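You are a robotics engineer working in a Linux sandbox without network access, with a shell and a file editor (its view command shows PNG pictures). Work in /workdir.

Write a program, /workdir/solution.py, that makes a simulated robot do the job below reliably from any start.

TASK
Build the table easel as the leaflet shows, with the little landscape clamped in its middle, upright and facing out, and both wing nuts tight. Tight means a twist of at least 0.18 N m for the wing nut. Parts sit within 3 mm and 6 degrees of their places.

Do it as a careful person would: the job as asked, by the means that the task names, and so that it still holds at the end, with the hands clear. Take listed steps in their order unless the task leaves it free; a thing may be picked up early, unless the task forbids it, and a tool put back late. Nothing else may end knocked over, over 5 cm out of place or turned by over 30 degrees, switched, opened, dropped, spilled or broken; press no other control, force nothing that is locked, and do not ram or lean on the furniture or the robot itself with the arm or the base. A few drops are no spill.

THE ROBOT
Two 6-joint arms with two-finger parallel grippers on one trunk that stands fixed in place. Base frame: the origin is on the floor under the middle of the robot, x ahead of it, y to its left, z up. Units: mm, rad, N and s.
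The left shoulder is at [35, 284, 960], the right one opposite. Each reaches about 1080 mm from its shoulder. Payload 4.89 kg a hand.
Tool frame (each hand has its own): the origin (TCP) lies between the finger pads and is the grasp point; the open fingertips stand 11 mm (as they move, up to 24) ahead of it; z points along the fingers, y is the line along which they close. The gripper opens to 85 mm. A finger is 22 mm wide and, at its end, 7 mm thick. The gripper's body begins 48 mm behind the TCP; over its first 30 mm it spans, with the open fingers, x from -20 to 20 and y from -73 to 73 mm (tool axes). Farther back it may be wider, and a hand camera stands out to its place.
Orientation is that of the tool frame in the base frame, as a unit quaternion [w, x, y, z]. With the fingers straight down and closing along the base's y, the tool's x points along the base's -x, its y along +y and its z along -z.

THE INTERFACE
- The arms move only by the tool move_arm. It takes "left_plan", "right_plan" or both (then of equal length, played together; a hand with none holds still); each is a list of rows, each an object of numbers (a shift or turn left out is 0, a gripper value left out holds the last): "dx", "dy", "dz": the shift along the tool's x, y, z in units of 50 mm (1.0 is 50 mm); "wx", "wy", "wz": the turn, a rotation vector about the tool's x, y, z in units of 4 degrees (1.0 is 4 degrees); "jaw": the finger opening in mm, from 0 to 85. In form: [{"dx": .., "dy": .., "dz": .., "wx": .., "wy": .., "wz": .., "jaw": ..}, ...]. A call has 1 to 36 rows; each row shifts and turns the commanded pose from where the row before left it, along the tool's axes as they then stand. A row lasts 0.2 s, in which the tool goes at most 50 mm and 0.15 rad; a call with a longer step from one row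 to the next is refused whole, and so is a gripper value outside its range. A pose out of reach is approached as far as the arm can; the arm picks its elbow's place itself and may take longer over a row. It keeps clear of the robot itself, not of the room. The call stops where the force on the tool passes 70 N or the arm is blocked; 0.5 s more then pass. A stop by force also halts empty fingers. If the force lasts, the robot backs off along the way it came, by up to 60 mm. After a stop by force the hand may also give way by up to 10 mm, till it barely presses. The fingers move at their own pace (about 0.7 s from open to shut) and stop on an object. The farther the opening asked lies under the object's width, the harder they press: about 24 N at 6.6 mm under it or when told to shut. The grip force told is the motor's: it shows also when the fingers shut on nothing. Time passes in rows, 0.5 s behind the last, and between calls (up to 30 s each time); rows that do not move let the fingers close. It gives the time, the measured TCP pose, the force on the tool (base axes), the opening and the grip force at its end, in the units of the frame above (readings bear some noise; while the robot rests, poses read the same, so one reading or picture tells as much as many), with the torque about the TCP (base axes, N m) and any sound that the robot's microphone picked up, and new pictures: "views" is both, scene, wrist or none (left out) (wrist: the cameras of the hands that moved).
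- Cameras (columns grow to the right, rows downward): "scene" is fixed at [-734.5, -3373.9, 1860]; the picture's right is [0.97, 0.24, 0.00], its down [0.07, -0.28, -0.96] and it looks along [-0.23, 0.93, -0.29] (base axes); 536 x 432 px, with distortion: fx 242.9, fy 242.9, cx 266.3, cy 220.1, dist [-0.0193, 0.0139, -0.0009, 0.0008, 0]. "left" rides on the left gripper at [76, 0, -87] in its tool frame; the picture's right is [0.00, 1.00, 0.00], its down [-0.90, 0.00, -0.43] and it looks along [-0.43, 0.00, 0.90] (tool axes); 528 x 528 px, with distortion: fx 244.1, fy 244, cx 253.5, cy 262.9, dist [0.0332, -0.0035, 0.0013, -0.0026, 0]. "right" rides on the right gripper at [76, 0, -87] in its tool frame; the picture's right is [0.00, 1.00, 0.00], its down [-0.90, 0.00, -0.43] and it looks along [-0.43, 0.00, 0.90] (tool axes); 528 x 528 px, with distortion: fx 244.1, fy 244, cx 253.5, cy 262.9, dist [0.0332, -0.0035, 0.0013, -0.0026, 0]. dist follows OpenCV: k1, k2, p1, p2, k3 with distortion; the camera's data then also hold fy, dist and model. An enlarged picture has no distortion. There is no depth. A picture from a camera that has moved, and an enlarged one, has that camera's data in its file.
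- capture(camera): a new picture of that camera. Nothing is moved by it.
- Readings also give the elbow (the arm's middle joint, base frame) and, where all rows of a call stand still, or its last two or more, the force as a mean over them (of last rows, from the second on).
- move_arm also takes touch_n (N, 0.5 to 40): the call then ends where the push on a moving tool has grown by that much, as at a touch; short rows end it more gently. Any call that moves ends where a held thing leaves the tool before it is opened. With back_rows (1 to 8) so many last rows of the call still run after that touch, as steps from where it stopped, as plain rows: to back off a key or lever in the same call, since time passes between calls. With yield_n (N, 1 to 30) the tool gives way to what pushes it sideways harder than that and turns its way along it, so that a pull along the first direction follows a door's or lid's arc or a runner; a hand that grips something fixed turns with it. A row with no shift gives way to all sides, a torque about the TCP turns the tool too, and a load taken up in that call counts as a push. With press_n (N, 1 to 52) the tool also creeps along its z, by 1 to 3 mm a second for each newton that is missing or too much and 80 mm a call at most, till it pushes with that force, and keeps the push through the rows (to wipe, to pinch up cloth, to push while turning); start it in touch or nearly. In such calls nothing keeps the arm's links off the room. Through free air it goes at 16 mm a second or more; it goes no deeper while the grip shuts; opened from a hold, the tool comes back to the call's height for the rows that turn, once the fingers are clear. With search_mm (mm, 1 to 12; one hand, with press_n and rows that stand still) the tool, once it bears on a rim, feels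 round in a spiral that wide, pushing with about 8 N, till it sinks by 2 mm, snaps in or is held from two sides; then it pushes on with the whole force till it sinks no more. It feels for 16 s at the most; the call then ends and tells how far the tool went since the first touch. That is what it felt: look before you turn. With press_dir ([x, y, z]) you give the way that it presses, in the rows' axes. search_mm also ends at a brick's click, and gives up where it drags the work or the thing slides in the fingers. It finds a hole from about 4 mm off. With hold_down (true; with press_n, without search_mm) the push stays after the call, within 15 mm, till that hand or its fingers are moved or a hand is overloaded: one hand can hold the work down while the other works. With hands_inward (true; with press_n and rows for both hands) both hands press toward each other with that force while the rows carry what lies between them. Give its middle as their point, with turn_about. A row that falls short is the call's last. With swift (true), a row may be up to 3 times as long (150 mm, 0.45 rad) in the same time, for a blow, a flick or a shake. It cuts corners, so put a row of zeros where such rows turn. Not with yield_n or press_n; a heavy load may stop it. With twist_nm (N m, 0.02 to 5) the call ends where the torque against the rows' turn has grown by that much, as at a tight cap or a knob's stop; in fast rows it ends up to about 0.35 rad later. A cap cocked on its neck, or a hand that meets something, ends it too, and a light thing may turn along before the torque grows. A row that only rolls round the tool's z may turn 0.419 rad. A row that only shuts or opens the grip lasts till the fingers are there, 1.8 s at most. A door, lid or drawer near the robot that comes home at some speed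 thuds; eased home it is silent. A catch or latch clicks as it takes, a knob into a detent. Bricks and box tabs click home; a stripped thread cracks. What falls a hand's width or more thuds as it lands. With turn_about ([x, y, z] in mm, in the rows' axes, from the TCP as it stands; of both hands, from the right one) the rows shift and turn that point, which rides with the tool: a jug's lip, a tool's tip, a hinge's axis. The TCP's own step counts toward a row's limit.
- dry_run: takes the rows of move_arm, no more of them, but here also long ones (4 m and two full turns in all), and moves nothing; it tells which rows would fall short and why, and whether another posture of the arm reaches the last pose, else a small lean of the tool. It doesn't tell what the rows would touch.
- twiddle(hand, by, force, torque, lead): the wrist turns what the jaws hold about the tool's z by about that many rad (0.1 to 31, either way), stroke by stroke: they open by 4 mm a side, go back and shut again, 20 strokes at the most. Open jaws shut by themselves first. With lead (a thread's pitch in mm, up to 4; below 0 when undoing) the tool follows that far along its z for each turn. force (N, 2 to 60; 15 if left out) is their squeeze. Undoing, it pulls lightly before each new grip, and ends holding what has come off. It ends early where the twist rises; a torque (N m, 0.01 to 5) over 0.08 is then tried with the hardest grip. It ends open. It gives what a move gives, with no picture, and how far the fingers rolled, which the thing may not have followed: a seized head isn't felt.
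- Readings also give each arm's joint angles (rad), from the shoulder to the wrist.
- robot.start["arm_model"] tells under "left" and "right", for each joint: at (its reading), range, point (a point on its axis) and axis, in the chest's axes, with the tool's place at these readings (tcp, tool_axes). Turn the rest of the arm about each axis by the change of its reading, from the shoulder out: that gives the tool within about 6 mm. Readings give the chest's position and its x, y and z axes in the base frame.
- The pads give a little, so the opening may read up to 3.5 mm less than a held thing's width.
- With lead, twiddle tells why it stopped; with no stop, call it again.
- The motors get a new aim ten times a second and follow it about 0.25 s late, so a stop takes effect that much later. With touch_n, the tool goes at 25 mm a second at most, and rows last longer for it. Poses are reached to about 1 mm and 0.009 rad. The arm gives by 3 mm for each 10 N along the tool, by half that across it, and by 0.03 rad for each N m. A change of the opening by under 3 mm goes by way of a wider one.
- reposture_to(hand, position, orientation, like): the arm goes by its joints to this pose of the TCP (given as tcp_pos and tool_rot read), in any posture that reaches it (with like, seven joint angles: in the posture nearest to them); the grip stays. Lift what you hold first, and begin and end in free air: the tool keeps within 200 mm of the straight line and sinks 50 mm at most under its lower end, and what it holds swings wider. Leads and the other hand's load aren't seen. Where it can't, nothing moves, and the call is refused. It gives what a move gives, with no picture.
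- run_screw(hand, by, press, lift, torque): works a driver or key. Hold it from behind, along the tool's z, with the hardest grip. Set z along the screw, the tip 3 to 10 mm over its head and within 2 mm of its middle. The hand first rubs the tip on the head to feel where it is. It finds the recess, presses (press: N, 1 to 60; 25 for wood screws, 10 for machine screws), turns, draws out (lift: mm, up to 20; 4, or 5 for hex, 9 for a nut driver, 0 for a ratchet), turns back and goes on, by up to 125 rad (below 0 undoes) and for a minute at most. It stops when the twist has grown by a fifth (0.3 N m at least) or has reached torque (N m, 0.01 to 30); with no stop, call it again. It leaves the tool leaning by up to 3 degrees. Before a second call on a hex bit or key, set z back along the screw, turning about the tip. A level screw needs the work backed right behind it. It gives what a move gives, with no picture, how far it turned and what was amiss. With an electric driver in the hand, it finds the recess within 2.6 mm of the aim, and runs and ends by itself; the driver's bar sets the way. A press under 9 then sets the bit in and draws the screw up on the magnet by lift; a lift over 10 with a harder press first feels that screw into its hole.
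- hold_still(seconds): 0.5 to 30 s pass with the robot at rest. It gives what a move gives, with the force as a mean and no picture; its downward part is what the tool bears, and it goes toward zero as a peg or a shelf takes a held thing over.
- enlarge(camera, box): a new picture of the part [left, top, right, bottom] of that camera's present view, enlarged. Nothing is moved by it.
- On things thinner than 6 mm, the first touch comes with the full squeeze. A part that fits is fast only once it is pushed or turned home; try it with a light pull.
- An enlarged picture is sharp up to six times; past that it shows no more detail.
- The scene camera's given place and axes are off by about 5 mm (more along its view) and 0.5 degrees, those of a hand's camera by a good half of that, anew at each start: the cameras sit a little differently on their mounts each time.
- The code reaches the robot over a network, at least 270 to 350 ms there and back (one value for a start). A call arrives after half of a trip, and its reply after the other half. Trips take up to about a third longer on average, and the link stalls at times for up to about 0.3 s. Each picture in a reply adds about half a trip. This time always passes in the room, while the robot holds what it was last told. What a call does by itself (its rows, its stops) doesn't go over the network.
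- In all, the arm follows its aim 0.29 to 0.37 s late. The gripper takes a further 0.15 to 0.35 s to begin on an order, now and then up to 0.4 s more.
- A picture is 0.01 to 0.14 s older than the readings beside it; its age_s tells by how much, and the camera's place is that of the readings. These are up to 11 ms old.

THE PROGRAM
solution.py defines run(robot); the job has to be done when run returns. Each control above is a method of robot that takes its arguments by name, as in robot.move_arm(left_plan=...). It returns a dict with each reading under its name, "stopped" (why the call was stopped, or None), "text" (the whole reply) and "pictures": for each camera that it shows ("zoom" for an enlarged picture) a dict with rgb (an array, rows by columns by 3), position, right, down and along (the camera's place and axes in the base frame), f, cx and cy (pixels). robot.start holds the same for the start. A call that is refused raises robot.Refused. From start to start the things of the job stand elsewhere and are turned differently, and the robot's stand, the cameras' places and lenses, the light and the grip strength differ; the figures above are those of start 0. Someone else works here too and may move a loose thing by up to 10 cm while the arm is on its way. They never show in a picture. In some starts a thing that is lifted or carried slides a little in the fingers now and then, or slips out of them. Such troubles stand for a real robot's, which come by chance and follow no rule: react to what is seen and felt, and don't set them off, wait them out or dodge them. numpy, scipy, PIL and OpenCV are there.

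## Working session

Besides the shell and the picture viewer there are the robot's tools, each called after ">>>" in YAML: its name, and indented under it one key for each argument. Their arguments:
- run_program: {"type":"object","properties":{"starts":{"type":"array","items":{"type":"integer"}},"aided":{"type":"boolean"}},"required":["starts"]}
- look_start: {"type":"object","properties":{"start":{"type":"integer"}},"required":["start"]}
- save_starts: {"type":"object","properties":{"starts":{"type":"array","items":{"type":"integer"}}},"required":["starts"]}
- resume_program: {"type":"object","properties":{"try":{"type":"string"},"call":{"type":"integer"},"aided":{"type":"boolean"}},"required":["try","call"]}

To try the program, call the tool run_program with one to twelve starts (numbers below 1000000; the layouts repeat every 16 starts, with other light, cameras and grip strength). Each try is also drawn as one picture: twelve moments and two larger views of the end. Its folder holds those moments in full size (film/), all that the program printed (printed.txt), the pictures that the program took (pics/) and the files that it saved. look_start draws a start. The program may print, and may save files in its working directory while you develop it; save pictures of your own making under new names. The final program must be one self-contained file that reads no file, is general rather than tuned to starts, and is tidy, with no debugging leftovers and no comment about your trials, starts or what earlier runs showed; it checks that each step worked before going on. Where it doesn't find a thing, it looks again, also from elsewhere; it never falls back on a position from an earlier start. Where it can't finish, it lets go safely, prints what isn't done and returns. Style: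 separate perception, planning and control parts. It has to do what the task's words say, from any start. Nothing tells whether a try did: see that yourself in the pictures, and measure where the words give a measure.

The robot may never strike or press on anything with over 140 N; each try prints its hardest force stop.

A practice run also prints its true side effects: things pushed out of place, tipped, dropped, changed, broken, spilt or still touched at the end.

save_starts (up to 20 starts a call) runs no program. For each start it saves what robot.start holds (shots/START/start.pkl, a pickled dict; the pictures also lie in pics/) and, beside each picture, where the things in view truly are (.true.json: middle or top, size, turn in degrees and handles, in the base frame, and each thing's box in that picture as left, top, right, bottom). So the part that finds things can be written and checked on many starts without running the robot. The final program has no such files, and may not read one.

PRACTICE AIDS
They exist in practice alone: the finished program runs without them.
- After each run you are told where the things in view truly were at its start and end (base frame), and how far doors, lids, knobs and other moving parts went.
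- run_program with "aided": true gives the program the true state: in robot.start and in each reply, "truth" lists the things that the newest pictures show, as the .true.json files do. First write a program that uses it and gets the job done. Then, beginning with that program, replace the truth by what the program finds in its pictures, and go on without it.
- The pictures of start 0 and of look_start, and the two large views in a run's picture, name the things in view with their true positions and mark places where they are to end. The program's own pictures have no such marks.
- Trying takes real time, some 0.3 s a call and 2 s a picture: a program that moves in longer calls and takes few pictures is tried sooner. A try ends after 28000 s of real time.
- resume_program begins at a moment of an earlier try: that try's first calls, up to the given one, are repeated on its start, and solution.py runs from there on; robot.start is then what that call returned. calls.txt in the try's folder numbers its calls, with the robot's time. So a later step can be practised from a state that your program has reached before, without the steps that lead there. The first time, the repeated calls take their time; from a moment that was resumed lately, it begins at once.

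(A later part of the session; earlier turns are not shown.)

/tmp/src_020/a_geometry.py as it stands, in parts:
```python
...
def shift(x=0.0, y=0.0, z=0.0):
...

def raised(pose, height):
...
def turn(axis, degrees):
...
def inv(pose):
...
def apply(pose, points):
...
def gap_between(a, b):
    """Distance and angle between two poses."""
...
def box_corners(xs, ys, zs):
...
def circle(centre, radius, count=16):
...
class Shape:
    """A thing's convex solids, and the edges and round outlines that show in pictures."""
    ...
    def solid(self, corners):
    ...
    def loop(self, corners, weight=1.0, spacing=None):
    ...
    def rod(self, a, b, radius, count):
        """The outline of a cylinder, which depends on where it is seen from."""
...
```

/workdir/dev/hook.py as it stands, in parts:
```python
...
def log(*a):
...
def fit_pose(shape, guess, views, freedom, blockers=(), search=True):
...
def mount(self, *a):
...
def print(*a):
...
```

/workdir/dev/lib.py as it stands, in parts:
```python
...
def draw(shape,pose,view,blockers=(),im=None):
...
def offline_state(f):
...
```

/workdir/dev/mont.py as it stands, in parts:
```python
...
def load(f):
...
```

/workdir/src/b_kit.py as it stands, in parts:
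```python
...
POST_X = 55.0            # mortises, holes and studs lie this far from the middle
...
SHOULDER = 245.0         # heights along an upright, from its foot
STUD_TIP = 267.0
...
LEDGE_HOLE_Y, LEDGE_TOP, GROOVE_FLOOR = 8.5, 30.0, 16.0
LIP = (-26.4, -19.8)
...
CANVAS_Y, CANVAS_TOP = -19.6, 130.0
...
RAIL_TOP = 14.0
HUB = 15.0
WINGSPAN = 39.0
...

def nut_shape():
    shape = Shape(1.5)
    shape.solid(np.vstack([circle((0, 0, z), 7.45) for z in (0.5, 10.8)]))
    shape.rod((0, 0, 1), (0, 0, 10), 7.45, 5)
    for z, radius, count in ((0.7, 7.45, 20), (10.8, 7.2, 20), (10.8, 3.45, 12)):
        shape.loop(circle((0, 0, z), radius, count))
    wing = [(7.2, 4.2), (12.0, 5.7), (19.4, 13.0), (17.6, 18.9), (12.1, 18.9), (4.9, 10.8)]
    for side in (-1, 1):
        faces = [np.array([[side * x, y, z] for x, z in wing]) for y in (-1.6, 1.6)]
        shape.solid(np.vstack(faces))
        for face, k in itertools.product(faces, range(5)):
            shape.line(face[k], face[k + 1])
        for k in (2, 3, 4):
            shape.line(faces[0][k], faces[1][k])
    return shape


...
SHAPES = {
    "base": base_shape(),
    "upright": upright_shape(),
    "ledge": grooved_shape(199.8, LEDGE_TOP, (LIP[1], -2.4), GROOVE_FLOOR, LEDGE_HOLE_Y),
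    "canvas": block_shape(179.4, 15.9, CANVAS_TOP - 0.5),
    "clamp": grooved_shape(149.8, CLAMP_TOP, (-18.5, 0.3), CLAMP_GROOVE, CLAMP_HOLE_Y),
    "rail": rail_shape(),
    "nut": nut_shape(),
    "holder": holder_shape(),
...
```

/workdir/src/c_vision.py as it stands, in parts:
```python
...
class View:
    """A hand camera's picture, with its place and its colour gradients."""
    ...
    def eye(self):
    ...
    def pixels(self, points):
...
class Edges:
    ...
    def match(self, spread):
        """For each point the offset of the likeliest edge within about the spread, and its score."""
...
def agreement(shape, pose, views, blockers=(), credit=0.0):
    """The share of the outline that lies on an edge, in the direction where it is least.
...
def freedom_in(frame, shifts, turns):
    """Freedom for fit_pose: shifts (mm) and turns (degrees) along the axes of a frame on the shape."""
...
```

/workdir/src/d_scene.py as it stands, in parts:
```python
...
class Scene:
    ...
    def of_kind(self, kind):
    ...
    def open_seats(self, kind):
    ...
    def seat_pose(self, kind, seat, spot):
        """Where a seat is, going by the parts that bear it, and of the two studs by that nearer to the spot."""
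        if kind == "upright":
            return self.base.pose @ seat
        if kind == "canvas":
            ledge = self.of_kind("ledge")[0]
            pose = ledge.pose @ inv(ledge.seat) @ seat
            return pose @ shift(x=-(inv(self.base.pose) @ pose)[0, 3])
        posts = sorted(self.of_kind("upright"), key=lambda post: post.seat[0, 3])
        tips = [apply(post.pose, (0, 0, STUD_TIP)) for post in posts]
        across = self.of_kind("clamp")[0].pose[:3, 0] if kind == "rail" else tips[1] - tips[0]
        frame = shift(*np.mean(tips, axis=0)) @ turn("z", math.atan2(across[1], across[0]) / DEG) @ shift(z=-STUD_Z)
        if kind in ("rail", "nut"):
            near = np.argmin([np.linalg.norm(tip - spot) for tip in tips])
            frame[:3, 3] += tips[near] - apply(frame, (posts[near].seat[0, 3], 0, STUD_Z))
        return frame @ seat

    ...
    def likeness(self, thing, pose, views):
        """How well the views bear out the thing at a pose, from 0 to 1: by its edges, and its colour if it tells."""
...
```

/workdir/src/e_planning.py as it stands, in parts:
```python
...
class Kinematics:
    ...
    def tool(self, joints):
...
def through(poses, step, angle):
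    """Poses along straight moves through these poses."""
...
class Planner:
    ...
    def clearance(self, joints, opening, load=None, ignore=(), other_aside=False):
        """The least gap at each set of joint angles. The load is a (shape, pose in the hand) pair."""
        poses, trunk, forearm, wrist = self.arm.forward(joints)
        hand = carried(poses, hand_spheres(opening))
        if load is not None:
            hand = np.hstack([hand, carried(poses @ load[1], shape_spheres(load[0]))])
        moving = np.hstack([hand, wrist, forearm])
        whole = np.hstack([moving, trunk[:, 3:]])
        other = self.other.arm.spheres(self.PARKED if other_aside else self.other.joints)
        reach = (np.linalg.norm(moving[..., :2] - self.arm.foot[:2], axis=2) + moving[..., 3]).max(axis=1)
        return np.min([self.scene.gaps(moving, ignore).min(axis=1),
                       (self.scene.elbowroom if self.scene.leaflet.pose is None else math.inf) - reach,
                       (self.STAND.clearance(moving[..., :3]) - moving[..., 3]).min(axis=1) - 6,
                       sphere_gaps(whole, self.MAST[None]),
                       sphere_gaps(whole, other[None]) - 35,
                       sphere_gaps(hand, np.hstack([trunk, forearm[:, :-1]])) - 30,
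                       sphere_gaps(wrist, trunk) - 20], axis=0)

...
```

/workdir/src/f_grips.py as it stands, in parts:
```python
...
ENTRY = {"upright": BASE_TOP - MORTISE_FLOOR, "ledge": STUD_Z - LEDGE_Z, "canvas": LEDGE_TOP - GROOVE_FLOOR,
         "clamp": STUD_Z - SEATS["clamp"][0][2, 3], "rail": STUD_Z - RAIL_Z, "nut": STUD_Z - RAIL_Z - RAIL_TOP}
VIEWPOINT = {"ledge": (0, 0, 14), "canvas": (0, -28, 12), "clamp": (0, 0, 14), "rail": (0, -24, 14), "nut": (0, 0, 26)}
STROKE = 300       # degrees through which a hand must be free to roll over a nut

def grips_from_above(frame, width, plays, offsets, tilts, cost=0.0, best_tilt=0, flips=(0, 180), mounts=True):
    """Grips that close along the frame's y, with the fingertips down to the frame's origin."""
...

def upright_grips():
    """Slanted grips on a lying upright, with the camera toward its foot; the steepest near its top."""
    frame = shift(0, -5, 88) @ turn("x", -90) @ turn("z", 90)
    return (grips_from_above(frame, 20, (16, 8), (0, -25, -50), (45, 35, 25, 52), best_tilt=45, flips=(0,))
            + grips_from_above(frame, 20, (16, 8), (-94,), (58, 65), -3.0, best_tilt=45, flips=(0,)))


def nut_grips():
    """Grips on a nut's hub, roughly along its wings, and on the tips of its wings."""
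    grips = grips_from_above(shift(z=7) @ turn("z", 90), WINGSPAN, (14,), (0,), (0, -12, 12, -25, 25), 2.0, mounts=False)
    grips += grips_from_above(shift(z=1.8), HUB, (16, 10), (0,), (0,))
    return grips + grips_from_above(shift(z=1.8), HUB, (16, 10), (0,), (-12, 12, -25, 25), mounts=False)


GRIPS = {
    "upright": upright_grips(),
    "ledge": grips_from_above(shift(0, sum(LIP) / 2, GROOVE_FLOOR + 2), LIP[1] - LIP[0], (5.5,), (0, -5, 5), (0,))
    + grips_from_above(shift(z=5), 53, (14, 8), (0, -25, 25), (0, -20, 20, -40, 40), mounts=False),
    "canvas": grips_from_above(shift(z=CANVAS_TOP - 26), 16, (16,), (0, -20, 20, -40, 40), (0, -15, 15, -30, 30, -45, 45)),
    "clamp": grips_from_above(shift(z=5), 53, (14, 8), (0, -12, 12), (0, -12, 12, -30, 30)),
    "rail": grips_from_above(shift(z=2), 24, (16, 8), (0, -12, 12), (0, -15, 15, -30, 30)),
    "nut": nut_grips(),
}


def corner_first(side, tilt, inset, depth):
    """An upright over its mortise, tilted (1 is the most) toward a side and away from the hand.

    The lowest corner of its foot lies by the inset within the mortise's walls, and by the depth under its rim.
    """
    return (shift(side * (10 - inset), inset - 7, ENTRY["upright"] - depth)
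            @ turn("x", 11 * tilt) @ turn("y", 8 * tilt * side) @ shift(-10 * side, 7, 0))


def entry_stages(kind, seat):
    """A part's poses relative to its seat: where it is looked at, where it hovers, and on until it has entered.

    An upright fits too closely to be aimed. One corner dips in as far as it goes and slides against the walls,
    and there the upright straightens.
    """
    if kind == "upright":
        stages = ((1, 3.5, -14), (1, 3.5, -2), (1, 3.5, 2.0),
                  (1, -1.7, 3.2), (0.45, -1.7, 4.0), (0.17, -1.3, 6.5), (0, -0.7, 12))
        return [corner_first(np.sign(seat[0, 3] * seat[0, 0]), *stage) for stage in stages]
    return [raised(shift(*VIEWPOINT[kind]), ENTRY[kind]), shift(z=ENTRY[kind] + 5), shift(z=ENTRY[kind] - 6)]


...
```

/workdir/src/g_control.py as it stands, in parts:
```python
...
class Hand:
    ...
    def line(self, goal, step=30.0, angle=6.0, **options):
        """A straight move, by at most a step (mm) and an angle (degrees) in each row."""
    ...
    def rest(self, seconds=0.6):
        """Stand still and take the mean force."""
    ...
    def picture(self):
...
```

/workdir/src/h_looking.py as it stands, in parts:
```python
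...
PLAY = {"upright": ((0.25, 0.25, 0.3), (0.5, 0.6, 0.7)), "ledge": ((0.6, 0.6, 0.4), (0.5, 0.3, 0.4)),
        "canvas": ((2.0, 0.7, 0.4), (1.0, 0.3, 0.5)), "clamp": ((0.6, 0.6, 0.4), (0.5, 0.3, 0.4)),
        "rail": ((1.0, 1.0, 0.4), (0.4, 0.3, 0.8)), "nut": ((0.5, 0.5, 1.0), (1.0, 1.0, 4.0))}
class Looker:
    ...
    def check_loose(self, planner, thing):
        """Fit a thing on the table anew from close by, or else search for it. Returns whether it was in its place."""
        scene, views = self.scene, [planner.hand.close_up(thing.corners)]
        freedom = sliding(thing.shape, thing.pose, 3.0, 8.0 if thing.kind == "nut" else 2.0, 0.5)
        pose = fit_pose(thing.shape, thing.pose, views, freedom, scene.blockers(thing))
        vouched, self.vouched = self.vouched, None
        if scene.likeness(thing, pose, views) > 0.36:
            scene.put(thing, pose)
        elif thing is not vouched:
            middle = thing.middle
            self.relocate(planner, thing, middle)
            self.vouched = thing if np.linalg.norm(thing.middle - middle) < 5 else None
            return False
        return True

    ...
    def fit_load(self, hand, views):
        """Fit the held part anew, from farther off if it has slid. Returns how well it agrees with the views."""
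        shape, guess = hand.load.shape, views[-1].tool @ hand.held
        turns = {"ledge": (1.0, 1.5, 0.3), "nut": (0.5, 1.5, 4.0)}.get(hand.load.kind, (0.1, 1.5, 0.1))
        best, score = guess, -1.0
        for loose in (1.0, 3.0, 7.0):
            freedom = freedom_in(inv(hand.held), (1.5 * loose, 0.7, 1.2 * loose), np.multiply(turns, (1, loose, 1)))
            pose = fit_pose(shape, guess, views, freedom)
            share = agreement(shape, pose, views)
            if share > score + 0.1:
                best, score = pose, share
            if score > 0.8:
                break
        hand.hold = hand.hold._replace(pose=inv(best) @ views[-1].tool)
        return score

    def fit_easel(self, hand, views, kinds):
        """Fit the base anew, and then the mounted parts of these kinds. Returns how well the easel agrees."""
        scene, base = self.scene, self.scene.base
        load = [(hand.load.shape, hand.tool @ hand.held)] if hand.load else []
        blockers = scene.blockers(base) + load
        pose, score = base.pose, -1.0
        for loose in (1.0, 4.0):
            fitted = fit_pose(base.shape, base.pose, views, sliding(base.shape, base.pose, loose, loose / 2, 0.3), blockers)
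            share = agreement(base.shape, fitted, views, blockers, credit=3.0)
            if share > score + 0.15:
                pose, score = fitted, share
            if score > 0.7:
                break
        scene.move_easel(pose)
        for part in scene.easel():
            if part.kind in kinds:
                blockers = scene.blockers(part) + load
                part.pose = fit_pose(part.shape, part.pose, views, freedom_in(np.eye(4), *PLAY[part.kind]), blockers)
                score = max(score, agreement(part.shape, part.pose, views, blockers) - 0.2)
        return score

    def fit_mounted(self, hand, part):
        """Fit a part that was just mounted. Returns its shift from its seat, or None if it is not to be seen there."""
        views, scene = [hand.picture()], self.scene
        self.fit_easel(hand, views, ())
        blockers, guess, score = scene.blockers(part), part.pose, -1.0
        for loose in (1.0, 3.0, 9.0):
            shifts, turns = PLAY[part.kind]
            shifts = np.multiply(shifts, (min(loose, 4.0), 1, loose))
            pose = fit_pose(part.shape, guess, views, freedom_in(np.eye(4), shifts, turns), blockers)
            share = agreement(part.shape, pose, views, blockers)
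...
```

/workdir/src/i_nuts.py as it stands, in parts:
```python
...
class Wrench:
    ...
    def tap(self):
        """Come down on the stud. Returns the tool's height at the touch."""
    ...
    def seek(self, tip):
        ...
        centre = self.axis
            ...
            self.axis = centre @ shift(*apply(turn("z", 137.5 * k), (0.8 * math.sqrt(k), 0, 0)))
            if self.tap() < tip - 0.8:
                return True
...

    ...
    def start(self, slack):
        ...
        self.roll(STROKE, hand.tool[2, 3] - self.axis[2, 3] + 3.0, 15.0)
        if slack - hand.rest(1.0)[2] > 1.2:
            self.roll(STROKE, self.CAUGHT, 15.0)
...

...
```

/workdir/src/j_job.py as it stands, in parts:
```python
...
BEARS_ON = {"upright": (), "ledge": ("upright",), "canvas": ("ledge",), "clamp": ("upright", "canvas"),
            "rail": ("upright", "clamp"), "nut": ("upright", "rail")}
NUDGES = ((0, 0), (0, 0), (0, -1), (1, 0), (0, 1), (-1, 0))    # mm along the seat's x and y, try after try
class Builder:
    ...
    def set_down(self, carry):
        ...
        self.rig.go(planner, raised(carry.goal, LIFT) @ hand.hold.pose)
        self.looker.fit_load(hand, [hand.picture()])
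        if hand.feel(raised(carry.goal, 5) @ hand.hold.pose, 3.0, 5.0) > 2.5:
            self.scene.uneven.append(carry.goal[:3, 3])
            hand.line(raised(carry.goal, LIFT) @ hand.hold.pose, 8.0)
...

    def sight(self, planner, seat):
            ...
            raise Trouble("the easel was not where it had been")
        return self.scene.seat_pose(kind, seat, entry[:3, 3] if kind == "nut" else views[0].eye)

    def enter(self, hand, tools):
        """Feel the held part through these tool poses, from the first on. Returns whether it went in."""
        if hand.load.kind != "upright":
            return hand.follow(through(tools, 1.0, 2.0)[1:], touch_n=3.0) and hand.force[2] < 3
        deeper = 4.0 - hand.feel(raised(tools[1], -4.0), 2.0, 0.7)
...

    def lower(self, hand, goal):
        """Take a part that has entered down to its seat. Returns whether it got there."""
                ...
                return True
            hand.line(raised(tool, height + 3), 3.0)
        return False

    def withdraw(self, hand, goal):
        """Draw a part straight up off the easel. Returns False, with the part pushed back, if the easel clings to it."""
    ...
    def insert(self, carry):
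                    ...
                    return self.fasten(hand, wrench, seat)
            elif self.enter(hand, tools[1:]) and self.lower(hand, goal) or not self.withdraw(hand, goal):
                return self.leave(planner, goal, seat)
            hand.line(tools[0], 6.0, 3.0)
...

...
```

```bash
cd /workdir; cp -r src /tmp/src_026; ls runs/026_start3/pics | head -8; python3 - <<'E'
import re
def sub(f,a,b,n=1):
    s=open(f).read(); assert s.count(a)>=1,(f,a); open(f,'w').write(s.replace(a,b,n))
# --- kit: the stud as it stands out of the rail
sub('src/b_kit.py','''def nut_shape():''','''def stud_shape():
    """What shows of an upright above the rail, about the point where it comes out."""
    shape, tip = Shape(), STUD_TIP - SHOULDER - RAIL_TOP
    shape.rod((0, 0, 1.0), (0, 0, tip - 1.0), 2.85, 10)
    shape.loop(circle((0, 0, tip - 0.2), 2.3))
    shape.solid(np.vstack([circle((0, 0, z), 2.2, 8) for z in (0.0, tip - 0.5)]))
    return shape


def nut_shape():''')
sub('src/b_kit.py','''    "nut": nut_shape(),''','''    "stud": stud_shape(),
    "nut": nut_shape(),''')
# --- scene
sub('src/d_scene.py','''            return pose @ shift(x=-(inv(self.base.pose) @ pose)[0, 3])
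''','''            return pose @ shift(x=-(inv(self.base.pose) @ pose)[0, 3])
        if kind == "nut":
            holes = apply(self.of_kind("rail")[0].pose, box_corners((-POST_X, POST_X), (0,), (RAIL_TOP,)))
            pose = self.base.pose @ seat
            pose[:2, 3] = min(holes, key=lambda hole: np.linalg.norm(hole - pose[:3, 3]))[:2]
            return pose
''')
sub('src/d_scene.py','''        if kind in ("rail", "nut"):
            near''','''        if kind == "rail":
            near''')
# --- planning
sub('src/e_planning.py','''(self.STAND.clearance(moving[..., :3]) - moving[..., 3]).min(axis=1) - 6,''','''(self.STAND.clearance(moving[..., :3]) - moving[..., 3]).min(axis=1) - 8,
                       (self.STAND.clearance(forearm[..., :3]) - forearm[..., 3]).min(axis=1) - 36,''')
sub('src/f_grips.py','''VIEWPOINT = {"ledge": (0, 0, 14), "canvas": (0, -28, 12), "clamp": (0, 0, 14), "rail": (0, -24, 14), "nut": (0, 0, 26)}
''','''VIEWPOINT = {"ledge": (0, -60, 14), "canvas": (0, -28, 12), "clamp": (0, -42, 14), "rail": (0, -24, 14), "nut": (0, 0, 36)}
SLIDERS = ("ledge", "clamp")    # the parts that go down over the uprights' shoulders
''')
sub('src/f_grips.py','''    return [raised(shift(*VIEWPOINT[kind]), ENTRY[kind]), shift(z=ENTRY[kind] + 5), shift(z=ENTRY[kind] - 6)]''',
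'''    depth = STUD_TIP - SHOULDER + 11 if kind in SLIDERS else 6
    return [raised(shift(*VIEWPOINT[kind]), ENTRY[kind]), shift(z=ENTRY[kind] + 5), shift(z=ENTRY[kind] - depth)]''')
s=open('src/f_grips.py').read()
a=s.index('def upright_grips():'); b=s.index('def corner_first')
s=s[:a]+'''def upright_grips():
    """Slanted grips on a lying upright, with the camera toward its foot; the steepest near its top."""
    frame = shift(0, -5, 88) @ turn("x", -90) @ turn("z", 90)
    return (grips_from_above(frame, 20, (16, 8), (0, -25, -50), (45, 35, 25, 52), best_tilt=45, flips=(0,))
            + grips_from_above(frame, 20, (16, 8), (-94,), (58, 65), -3.0, best_tilt=45, flips=(0,))
            + spare_grips(frame @ shift(x=-35), 20, (0, -45, 45, -90, 100)))


def nut_grips():
    """Grips on a nut's hub, roughly along its wings, and on the tips of its wings."""
    hub, tips = shift(z=1.8), shift(z=7) @ turn("z", 90)
    grips = grips_from_above(hub, HUB, (16, 10), (0,), (0,))
    grips += grips_from_above(hub, HUB, (16, 10), (0,), (-12, 12, -25, 25), mounts=False)
    grips += grips_from_above(tips, WINGSPAN, (14,), (0,), (0, -12, 12, -25, 25), 2.0, mounts=False)
    for yaw in (-24, 24):
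        grips += spare_grips(hub @ turn("z", yaw), HUB, (0,)) + spare_grips(tips @ turn("z", yaw), WINGSPAN - 2.5, (0,))
    return grips


GRIPS = {
    "upright": upright_grips(),
    "ledge": grips_from_above(shift(0, sum(LIP) / 2, GROOVE_FLOOR + 2), LIP[1] - LIP[0], (5.5,), (0, -5, 5), (0,))
    + grips_from_above(shift(z=5), 53, (14, 8), (0, -25, 25), (0, -20, 20, -40, 40), mounts=False)
    + spare_grips(shift(z=5), 53, (-50, 50, -78, 78)),
    "canvas": grips_from_above(shift(z=CANVAS_TOP - 26), 16, (16,), (0, -20, 20, -40, 40), (0, -15, 15, -30, 30, -45, 45)),
    "clamp": grips_from_above(shift(z=5), 53, (14, 8), (0, -12, 12), (0, -12, 12, -30, 30))
    + spare_grips(shift(z=5), 53, (-35, 35, -62, 62)),
    "rail": grips_from_above(shift(z=2), 24, (16, 8), (0, -12, 12), (0, -15, 15, -30, 30))
    + spare_grips(shift(z=2), 24, (-35, 35, -66, 66)),
    "nut": nut_grips(),
}


'''+s[b:]
s=s.replace('''def upright_grips():''','''def spare_grips(frame, width, offsets):
    """Grips that serve only to bring a part out of a tight place."""
    return grips_from_above(frame, width, (8,), offsets, (0, -30, 30), 4.0, mounts=False)


def upright_grips():''')
open('src/f_grips.py','w').write(s)
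# --- looking
sub('src/h_looking.py','''        best, score = guess, -1.0
        for loose in (1.0, 3.0, 7.0):''','''        best, score, strained = guess, -1.0, False
        for loose in (1.0, 3.0, 7.0):''')
sub('src/h_looking.py','''            if share > score + 0.1:
                best, score = pose, share
            if score > 0.8:
                break
        hand.hold''','''            if share > score + (-0.03 if strained else 0.1):
                best, score = pose, share
            strained = gap_between(guess, best)[0] > 2 * loose
            if score > 0.8 and not strained:
                break
        hand.hold''')
sub('src/h_looking.py','''            if share > score + 0.15:
                pose, score = fitted, share
            if score > 0.7:''','''            if share > score + 0.08:
                pose, score = fitted, share
            if score > 0.85:''')
sub('src/h_looking.py','''                part.pose = fit_pose(part.shape, part.pose, views, freedom_in(np.eye(4), *PLAY[part.kind]), blockers)
''','''                guess = base.pose @ part.seat if part.kind == "upright" else part.pose
                part.pose = fit_pose(part.shape, guess, views, freedom_in(np.eye(4), *PLAY[part.kind]), blockers)
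''')
sub('src/h_looking.py','''    def fit_mounted(self''','''    def fit_stud(self, hand, seat, views):
        """A nut's seat, moved from the middle of the rail's hole to where the stud stands in it."""
        freedom = freedom_in(np.eye(4), (0.8, 0.8, 0.2), ())
        pose = fit_pose(SHAPES["stud"], seat, views, freedom, [(hand.load.shape, hand.tool @ hand.held)])
        return raised(pose, seat[2, 3] - pose[2, 3])

    def fit_mounted(self''')
sub('src/h_looking.py','''        if scene.likeness(thing, pose, views) > 0.36:''','''        moved = np.linalg.norm(apply(pose, thing.shape.corners) - thing.corners, axis=1).mean()
        if scene.likeness(thing, pose, views) > (0.36 if moved < 6 else scene.LIKE):''')
# --- nuts
sub('src/i_nuts.py','if self.tap() < tip - 0.8:','if tip - 3.3 < self.tap() < tip - 0.8:')
sub('src/i_nuts.py','hand.rest(1.0)[2] > 1.2:','hand.rest(1.0)[2] > 2.0:')
# --- job
sub('src/j_job.py','''"nut": ("upright", "rail")}''','''"nut": ("rail",)}''')
sub('src/j_job.py','''        return self.scene.seat_pose(kind, seat, entry[:3, 3] if kind == "nut" else views[0].eye)
''','''        goal = self.scene.seat_pose(kind, seat, views[0].eye)
        return self.looker.fit_stud(hand, goal, views[1:]) if kind == "nut" else goal
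''')
sub('src/j_job.py','through(tools, 1.0, 2.0)[1:], touch_n=3.0)','through(tools, 1.1, 2.0)[1:], touch_n=3.0)')
sub('src/j_job.py','''            hand.line(raised(tool, height + 3), 3.0)
        return False''','''            self.looker.fit_load(hand, [hand.picture()])
            hand.line(raised(goal, (hand.tool @ hand.held)[2, 3] - goal[2, 3] + 3) @ hand.hold.pose, 3.0, 2.0)
        return False''')
sub('src/j_job.py','''            elif self.enter(hand, tools[1:]) and self.lower(hand, goal) or not self.withdraw(hand, goal):
''','''            elif (self.enter(hand, tools[1:]) and (self.lower(hand, goal) or kind in SLIDERS)
                  or not self.withdraw(hand, goal)):
''')
E
grep -n "RESTS = " src/b_kit.py; ls runs/026_start3/*.pkl; grep -n -E "STATE|> mount nut|> sight" runs/026_start3/log.txt | tail -22 | cut -c1-80
```

```text
000_left.json
000_left.png
000_right.json
000_right.png
000_scene.json
000_scene.png
004_right.json
004_right.png
170:RESTS = {kind: [np.eye(4)] for kind in SHAPES}
runs/026_start3/state_139.pkl
runs/026_start3/state_156.pkl
runs/026_start3/state_173.pkl
runs/026_start3/state_190.pkl
runs/026_start3/state_41.pkl
runs/026_start3/state_58.pkl
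runs/026_start3/state_617.pkl
runs/026_start3/state_740.pkl
runs/026_start3/state_75.pkl
112:STATE 75
202:> sight
226:STATE 139
241:> sight
265:STATE 156
280:> sight
304:STATE 173
319:> sight
343:STATE 190
344:> mount nut
358:> sight
411:> sight
464:> sight
517:> sight
570:> sight
623:> sight
679:> sight
725:> sight
779:> sight
836:STATE 617
837:> mount nut
939:STATE 740
```

```bash
cd /workdir; cat > dev/n2.py <<'E'
exec(open('/workdir/dev/lib.py').read())
import re,os
ims=[]
for run in sys.argv[1:]:
    L=open(f'/workdir/runs/{run}/log.txt').read().split('\n'); st=None; n=0; cnt=0
    for i,l in enumerate(L):
        m=re.match(r'STATE (\d+)',l)
        if m: st=int(m[1]); isnut=L[i+1].startswith('> mount nut'); cnt=0
        m=re.match(r'\s+#(\d+) ',l)
        if m: n=int(m[1])
        if l.startswith('> sight') and isnut and cnt<1:
            cnt+=1
            b=offline_state(f'/workdir/runs/{run}/state_{st}.pkl'); sc=b.scene
            fs=sorted(glob.glob(f'/workdir/runs/{run}/pics/{n+1:03d}_*.json')); side='left' if 'left' in fs[0] else 'right'
            hand=b.rig.planners[side=='right'].hand
            if not hand.calibrated:
                hand.mount.correction=offline_state(sorted(glob.glob(f'/workdir/runs/{run}/state_*.pkl'),key=lambda f:int(f.split('_')[-1][:-4]))[-1]).rig.planners[side=='right'].hand.mount.correction
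            vs=[]
            for k in (1,2):
                f=glob.glob(f'/workdir/runs/{run}/pics/{n+k:03d}_*.png')[0]; j=json.load(open(f[:-4]+'.json')); j['rgb']=np.array(Image.open(f).convert('RGB'))
                if k==1: j={**hand.mount.lens,**j}
                vs.append(View(j,hand.mount,15))
            nut=[t for t in sc.of_kind('nut') if t.seat is None][0]; nut.pose=None
            hand.load=nut; hand.hold=GRIPS['nut'][0]; hand.tool=vs[1].tool
            s1=b.looker.fit_load(hand,vs); s2=b.looker.fit_easel(hand,vs,('rail',))
            seat=min(sc.open_seats('nut'),key=lambda s:np.linalg.norm((sc.base.pose@s)[:2,3]-hand.tool[:2,3]))
            g=sc.seat_pose('nut',seat,None); g2=b.looker.fit_stud(hand,g,vs[1:]); ld=[(nut.shape,hand.tool@hand.held)]
            print(run,n,'load %.2f easel %.2f'%(s1,s2),'hole-nominal',(g-sc.base.pose@seat)[:2,3],'stud-hole',(g2-g)[:2,3],'agree %.2f'%agreement(SHAPES['stud'],g2,vs[1:],ld))
            im=draw(SHAPES['stud'],g2,vs[1],ld); c=vs[1].pixels(g2[None,:3,3]+[0,0,4])[0].astype(int)
            im=cv2.copyMakeBorder(im,60,60,60,60,0)[c[1]+10:c[1]+110,c[0]+10:c[0]+110]; ims.append(cv2.resize(im,(240,240),interpolation=cv2.INTER_CUBIC))
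while len(ims)%6: ims.append(0*ims[0])
cv2.imwrite('/workdir/pics/t.png',np.vstack([np.hstack(ims[i:i+6]) for i in range(0,len(ims),6)]))
E
OMP_NUM_THREADS=1 python3 dev/n2.py 026_start{0,3,4,5,6,7,8,9,13} 024_start{2,12,14}
```

```text
Traceback (most recent call last):
  File "/workdir/dev/n2.py", line 14, in <module>
    fs=sorted(glob.glob(f'/workdir/runs/{run}/pics/{n+1:03d}_*.json')); side='left' if 'left' in fs[0] else 'right'
                                                                                                 ~~^^^
IndexError: list index out of range
```

View /workdir/pics/t.png

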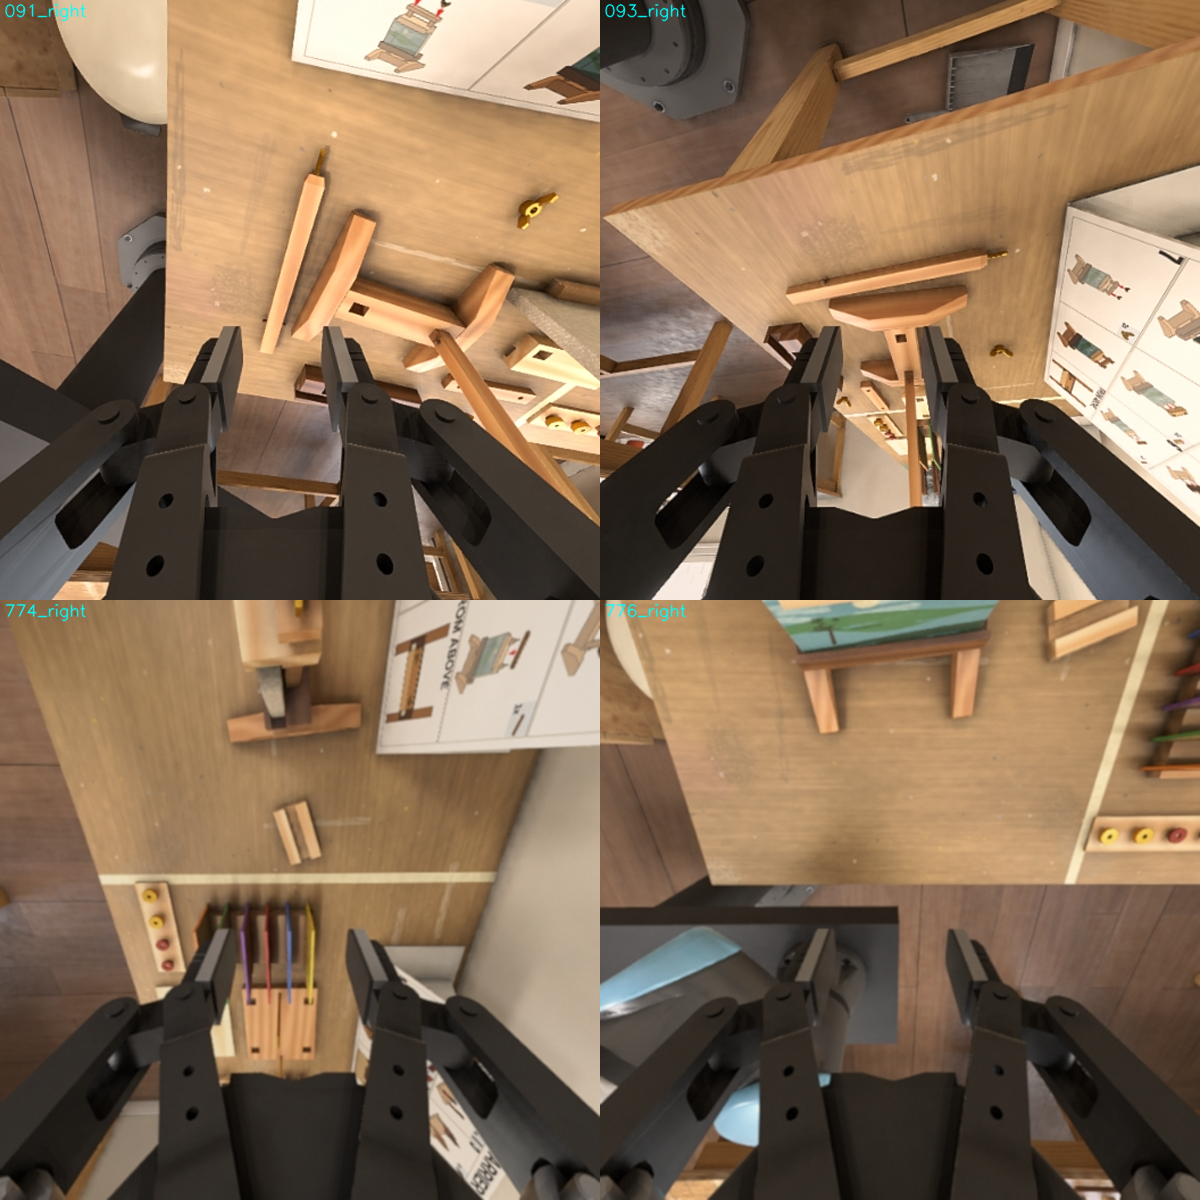

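```bash
cd /workdir; ls runs/026_start3/pics/*.png | sed 's/.*\///' | tr '\n' ' ' | cut -c1-1400; echo; sed -n '1,3p;195,204p' runs/026_start3/calls.txt | cut -c1-160; ls runs/026_start3/ov* | sed 's/.*\///' | tr '\n' ' '
```

```text
000_left.png 000_right.png 000_scene.png 004_right.png 007_right.png 010_right.png 013_right.png 016_right.png 019_right.png 020_zoom.png 023_right.png 024_zoom.png 027_right.png 028_zoom.png 031_right.png 032_zoom.png 035_right.png 036_zoom.png 039_right.png 041_right.png 044_right.png 047_right.png 049_right.png 052_right.png 056_right.png 059_zoom.png 066_right.png 067_zoom.png 076_right.png 079_zoom.png 086_right.png 087_zoom.png 096_right.png 099_zoom.png 105_zoom.png 113_right.png 118_zoom.png 120_zoom.png 127_right.png 130_right.png 133_right.png 137_zoom.png 143_right.png 149_zoom.png 151_zoom.png 159_right.png 160_zoom.png 170_right.png 172_zoom.png 180_right.png 181_zoom.png 188_right.png 192_zoom.png 198_right.png 199_zoom.png 207_right.png 209_zoom.png 217_right.png 218_zoom.png 226_right.png 228_zoom.png 235_right.png 236_zoom.png 286_right.png 287_zoom.png 336_right.png 337_zoom.png 386_right.png 387_zoom.png 436_right.png 437_zoom.png 485_right.png 486_zoom.png 536_right.png 537_zoom.png 578_right.png 579_zoom.png 608_right.png 610_right.png 612_zoom.png 620_right.png 621_zoom.png 672_right.png 674_right.png 676_right.png 678_right.png 680_right.png 682_right.png 684_right.png 686_right.png 688_right.png 690_right.png 692_right.png 694_right.png 697_right.png 700_right.png 702_right.png 704_right.png 706_right.png 709_right.png 711_right.png 713_right.png 715_rig

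1 5.6 s move_arm
2 10.4 s move_arm
3 10.8 s capture
195 587.1 s move_arm
196 589.3 s move_arm
197 598.0 s move_arm
198 601.8 s move_arm
199 602.2 s capture
200 602.8 s enlarge
201 605.8 s move_arm
202 607.8 s hold_still
203 609.0 s move_arm
204 611.2 s move_arm
ov_043_0.jpg ov_050_0.jpg ov_050_1.jpg ov_058_0.jpg ov_060_0.jpg ov_067_0.jpg ov_067_1.jpg ov_075_0.jpg ov_077_0.jpg ov_083_0.jpg ov_089_0.jpg ov_094_0.jpg ov_096_0.jpg ov_107_0.jpg ov_107_1.jpg ov_110_0.jpg ov_116_0.jpg ov_121_0.jpg ov_123_0.jpg ov_131_0.jpg ov_131_1.jpg ov_139_0.jpg ov_141_0.jpg ov_149_0.jpg ov_149_1.jpg ov_156_0.jpg ov_159_0.jpg ov_166_0.jpg ov_166_1.jpg ov_173_0.jpg ov_175_0.jpg ov_183_0.jpg ov_183_1.jpg ov_190_0.jpg ov_192_0.jpg ov_200_0.jpg ov_200_1.jpg ov_248_0.jpg ov_248_1.jpg ov_296_0.jpg ov_296_1.jpg ov_344_0.jpg ov_344_1.jpg ov_392_0.jpg ov_392_1.jpg ov_440_0.jpg ov_440_1.jpg ov_489_0.jpg ov_489_1.jpg ov_530_0.jpg ov_530_1.jpg ov_562_0.jpg ov_570_0.jpg ov_570_1.jpg 
```

```bash
cd /workdir; cat >> dev/lib.py <<'E'
def pics_by_call(run):
    calls=[int(l.split()[0]) for l in open(f'/workdir/runs/{run}/calls.txt') if l.split() and l.split()[-1] in ('capture','enlarge')]
    fs=[f for f in sorted(glob.glob(f'/workdir/runs/{run}/pics/*.png'),key=lambda f:int(f.split('/')[-1].split('_')[0])) if not f.split('/')[-1].startswith('000')]
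    return dict(zip(calls,fs[-len(calls):])) if len(fs)>=len(calls) else dict(zip(calls[-len(fs):],fs))
def view_of(f,hand,opening):
    j=json.load(open(f[:-4]+'.json')); j['rgb']=np.array(Image.open(f).convert('RGB'))
    return View(j if 'zoom' in f else {**hand.mount.lens,**j},hand.mount,opening)
def last_state(run): return sorted(glob.glob(f'/workdir/runs/{run}/state_*.pkl'),key=lambda f:int(f.split('_')[-1][:-4]))[-1]
E
python3 - <<'E'
s=open('/workdir/dev/n2.py').read()
a=s.index("            fs=sorted(glob"); b=s.index("            nut=[t")
s=s[:a]+'''            P=pics_by_call(run); side='left' if 'left' in P[n+1] else 'right'
            hand=b.rig.planners[side=='right'].hand
            if not hand.calibrated: hand.mount.correction=offline_state(last_state(run)).rig.planners[side=='right'].hand.mount.correction
            vs=[view_of(P[n+k],hand,15) for k in (1,2)]
'''+s[b:]
open('/workdir/dev/n2.py','w').write(s)
E
OMP_NUM_THREADS=1 python3 dev/n2.py 026_start{0,3,4,5,6,7,8,9,13} 024_start{2,12,14}
```

```text
026_start0 201 load 0.89 easel 0.86 hole-nominal [ 0.19 -1.1 ] stud-hole [-0.31  0.06] agree 0.48
026_start0 271 load 0.83 easel 0.92 hole-nominal [-0.42 -1.29] stud-hole [-0.32 -0.36] agree 0.53
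026_start3 198 load 0.90 easel 0.75 hole-nominal [-3.08 -1.25] stud-hole [0.48 0.76] agree 0.48
026_start4 170 load 0.91 easel 0.75 hole-nominal [ 1.3  -2.28] stud-hole [-0.34  0.78] agree 0.57
026_start4 240 load 0.86 easel 0.87 hole-nominal [ 0.01 -1.48] stud-hole [0.48 0.44] agree 0.03
026_start5 218 load 0.52 easel 0.87 hole-nominal [-0.46 -1.3 ] stud-hole [-0.39  0.  ] agree 0.26
026_start5 315 load 0.87 easel 0.85 hole-nominal [ 0.67 -0.05] stud-hole [-0.81 -0.57] agree 0.71
026_start6 140 load 0.90 easel 0.86 hole-nominal [-0.68 -1.34] stud-hole [-0.27  0.31] agree 0.53
026_start6 212 load 0.89 easel 0.77 hole-nominal [-0.96 -1.02] stud-hole [-0.13 -0.03] agree 0.40
026_start7 138 load 0.89 easel 0.83 hole-nominal [-1.89 -1.68] stud-hole [-0.02  0.34] agree 0.76
026_start7 356 load 0.90 easel 0.85 hole-nominal [-2.77 -0.71] stud-hole [0.12 0.39] agree 0.81
026_start8 270 load 0.90 easel 0.92 hole-nominal [-3.04  0.51] stud-hole [0.33 0.03] agree 0.62
026_start8 328 load 0.92 easel 0.88 hole-nominal [ 0.2  -0.22] stud-hole [-0.71 -0.08] agree 0.45
026_start9 156 load 0.92 easel 0.68 hole-nominal [ 1.13 -2.59] stud-hole [-0.31  0.38] agree 0.54
026_start9 213 load 0.90 easel 0.89 hole-nominal [ 0.68 -2.44] stud-hole [-0.25  0.72] agree 0.56
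026_start13 193 load 0.89 easel 0.68 hole-nominal [ 1.79 -1.04] stud-hole [-0.14 -0.76] agree 0.29
026_start13 261 load 0.92 easel 0.85 hole-nominal [ 0.71 -2.41] stud-hole [-0.2   0.52] agree 0.30
024_start2 235 load 0.89 easel 0.85 hole-nominal [0.25 0.4 ] stud-hole [-0.83 -0.17] agree 0.23
024_start2 291 load 0.90 easel 0.89 hole-nominal [-1.   -0.26] stud-hole [-0.28 -0.08] agree 0.24
024_start12 180 load 0.89 easel 0.91 hole-nominal [-1.5  -0.51] stud-hole [-0.3  -0.34] agree 0.67
024_start12 251 load 0.87 easel 0.83 hole-nominal [0.38 0.68] stud-hole [-0.58 -0.29] agree 0.72
024_start14 178 load 0.87 easel 0.68 hole-nominal [-2.2  -0.86] stud-hole [0.05 0.16] agree 0.63
024_start14 252 load 0.91 easel 0.73 hole-nominal [-1.91  0.1 ] stud-hole [0.05 0.01] agree 0.81
```

View /workdir/pics/t.png

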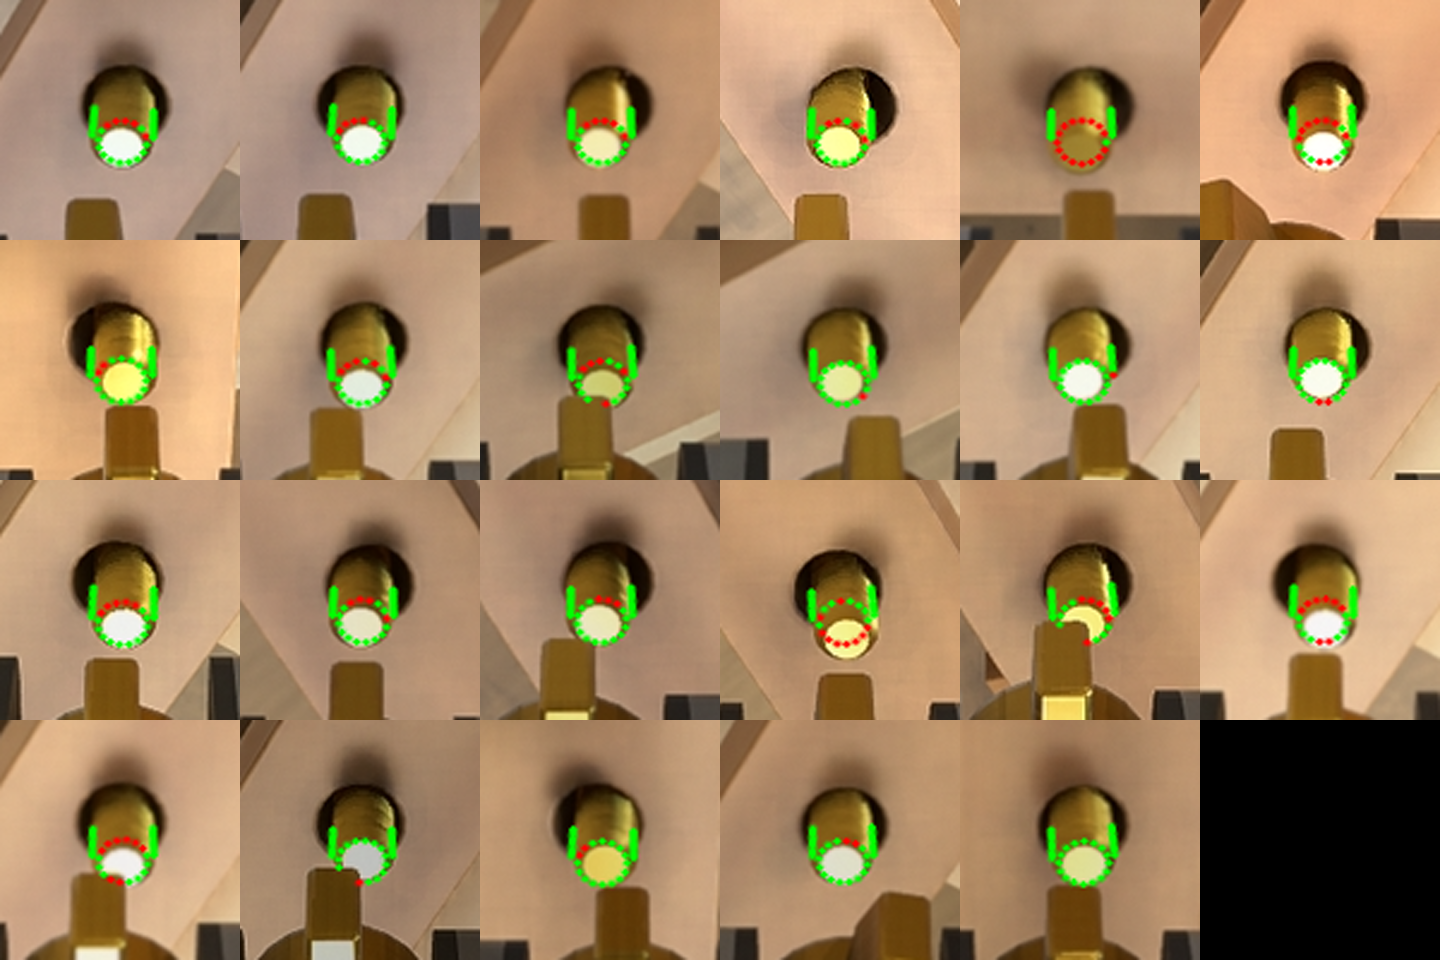

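```bash
cd /workdir; python3 - <<'E'
def sub(f,a,b,n=1):
    s=open(f).read(); assert s.count(a)>=1,(f,a); open(f,'w').write(s.replace(a,b,n))
sub('src/b_kit.py','''    shape.rod((0, 0, 1.0), (0, 0, tip - 1.0), 2.85, 10)
    shape.loop(circle((0, 0, tip - 0.2), 2.3))
    shape.solid(np.vstack([circle((0, 0, z), 2.2, 8) for z in (0.0, tip - 0.5)]))''','''    shape.rod((0, 0, 0.5), (0, 0, tip - 1.5), 2.9, 10)
    shape.loop(circle((0, 0, tip), 1.95, 24))
    shape.loop(circle((0, 0, tip - 1.0), 2.9, 24), 0.6)
    shape.solid(np.vstack([circle((0, 0, z), 1.9, 8) for z in (0.0, tip - 0.5)]))''')
sub('src/h_looking.py','(0.8, 0.8, 0.2), ())','(1.0, 1.0, 0.2), ())')
E
OMP_NUM_THREADS=1 python3 dev/n2.py 026_start{0,3,4,5,6,7,8,9,13} 024_start{2,12,14} | cut -d' ' -f1,2,9-
```

```text
026_start0 201 0.19 -1.1 ] stud-hole [-0.66  0.21] agree 0.70
026_start0 271 -1.29] stud-hole [-0.51 -0.47] agree 0.68
026_start3 198 -1.25] stud-hole [0.38 1.11] agree 0.67
026_start4 170 1.3  -2.28] stud-hole [-0.63  0.92] agree 0.74
026_start4 240 0.01 -1.48] stud-hole [0.28 0.71] agree 0.33
026_start5 218 -1.3 ] stud-hole [-1.15  0.13] agree 0.65
026_start5 315 0.67 -0.05] stud-hole [-1.02 -0.7 ] agree 0.68
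026_start6 140 -1.34] stud-hole [-0.67  0.47] agree 0.72
026_start6 212 -1.02] stud-hole [-0.63 -0.07] agree 0.67
026_start7 138 -1.68] stud-hole [0.2  0.63] agree 0.64
026_start7 356 -0.71] stud-hole [0.46 0.44] agree 0.66
026_start8 270  0.51] stud-hole [ 0.61 -0.31] agree 0.67
026_start8 328 0.2  -0.22] stud-hole [-0.92  0.16] agree 0.65
026_start9 156 1.13 -2.59] stud-hole [-0.7   0.53] agree 0.70
026_start9 213 0.68 -2.44] stud-hole [-0.43  0.9 ] agree 0.68
026_start13 193 1.79 -1.04] stud-hole [-1.35 -0.99] agree 0.78
026_start13 261 0.71 -2.41] stud-hole [-0.39  0.65] agree 0.66
024_start2 235 0.4 ] stud-hole [-1.22  0.27] agree 0.64
024_start2 291   -0.26] stud-hole [-0.5   0.31] agree 0.57
024_start12 180  -0.51] stud-hole [-0.02 -0.5 ] agree 0.67
024_start12 251 0.68] stud-hole [-0.72 -0.36] agree 0.69
024_start14 178  -0.86] stud-hole [-0.    0.35] agree 0.68
024_start14 252  0.1 ] stud-hole [0.03 0.12] agree 0.67
```

View /workdir/pics/t.png

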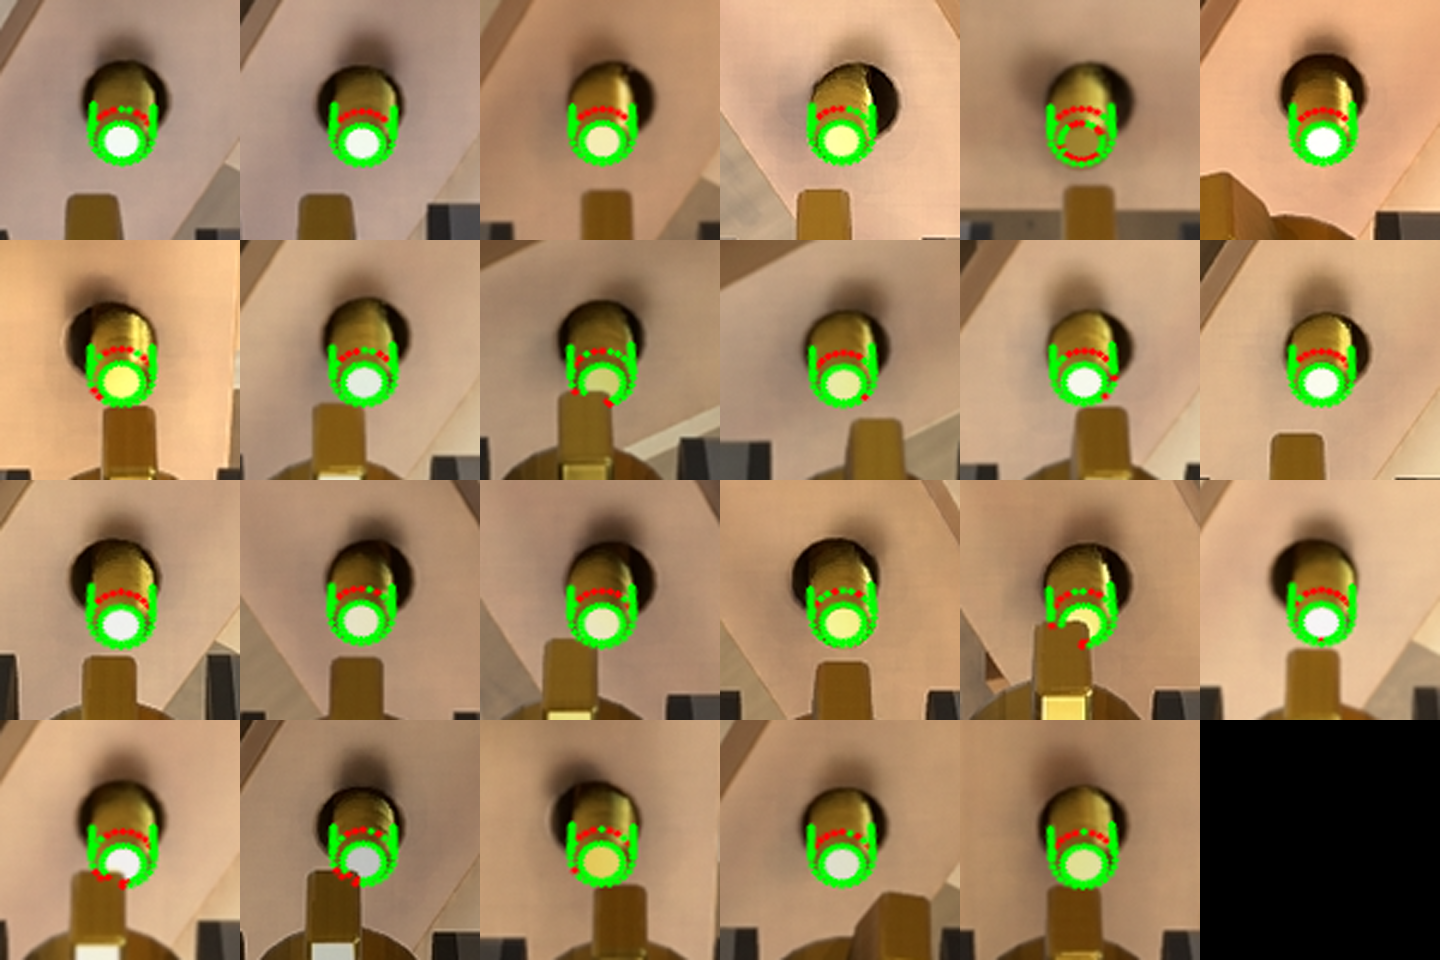

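```bash
cd /workdir; export OMP_NUM_THREADS=1; (timeout 560 python3 dev/p1.py r 0 1 2 3 4 5 6 > /tmp/a.txt 2>&1 &) ; timeout 560 python3 dev/p1.py r 7 8 9 10 11 12 13 > /tmp/b.txt 2>&1; sleep 5; cat /tmp/a.txt /tmp/b.txt
```

```text
0 0: upr r 0.0 t45| upr r 1.0 t35| led r 5.4 t0| can r 5.1 t15| cla r 0.6 t0| rai r 0.0 t0| nut r 3.2 t12 RELAY| nut r 0.2 t0| nut r 4.1 t25 RELAY| nut r 0.0 t0|  other 245 37
7 0: upr r 1.7 t25| upr r 3.3 t25| led r 5.4 t0| can r 6.0 t15| cla r 0.6 t0| rai r 0.0 t0| nut r 0.1 t0| nut r 1.0 t0|  other 247 25
Traceback (most recent call last):
  File "/workdir/dev/p1.py", line 51, in <module>
    for s in map(int,sys.argv[2:]): play(s,routes='r' in sys.argv[1],flip=180*('f' in sys.argv[1]))
                                    ~~~~^^^^^^^^^^^^^^^^^^^^^^^^^^^^^^^^^^^^^^^^^^^^^^^^^^^^^^^^^^^
  File "/workdir/dev/p1.py", line 40, in play
    if p.route(tool@shift(z=-STANDOFF),round(c.grip.opening)) is None: out+='NOROUTE1 '
       ~~~~~~~^^^^^^^^^^^^^^^^^^^^^^^^^^^^^^^^^^^^^^^^^^^^^^^
  File "/workdir/src/e_planning.py", line 209, in route
    starts = self.exits(self.hand.aim, room) or [(0, self.hand.joints[None])]
                                                     ~~~~~~~~~~~~~~~~^^^^^^
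TypeError: 'NoneType' object is not subscriptable
```

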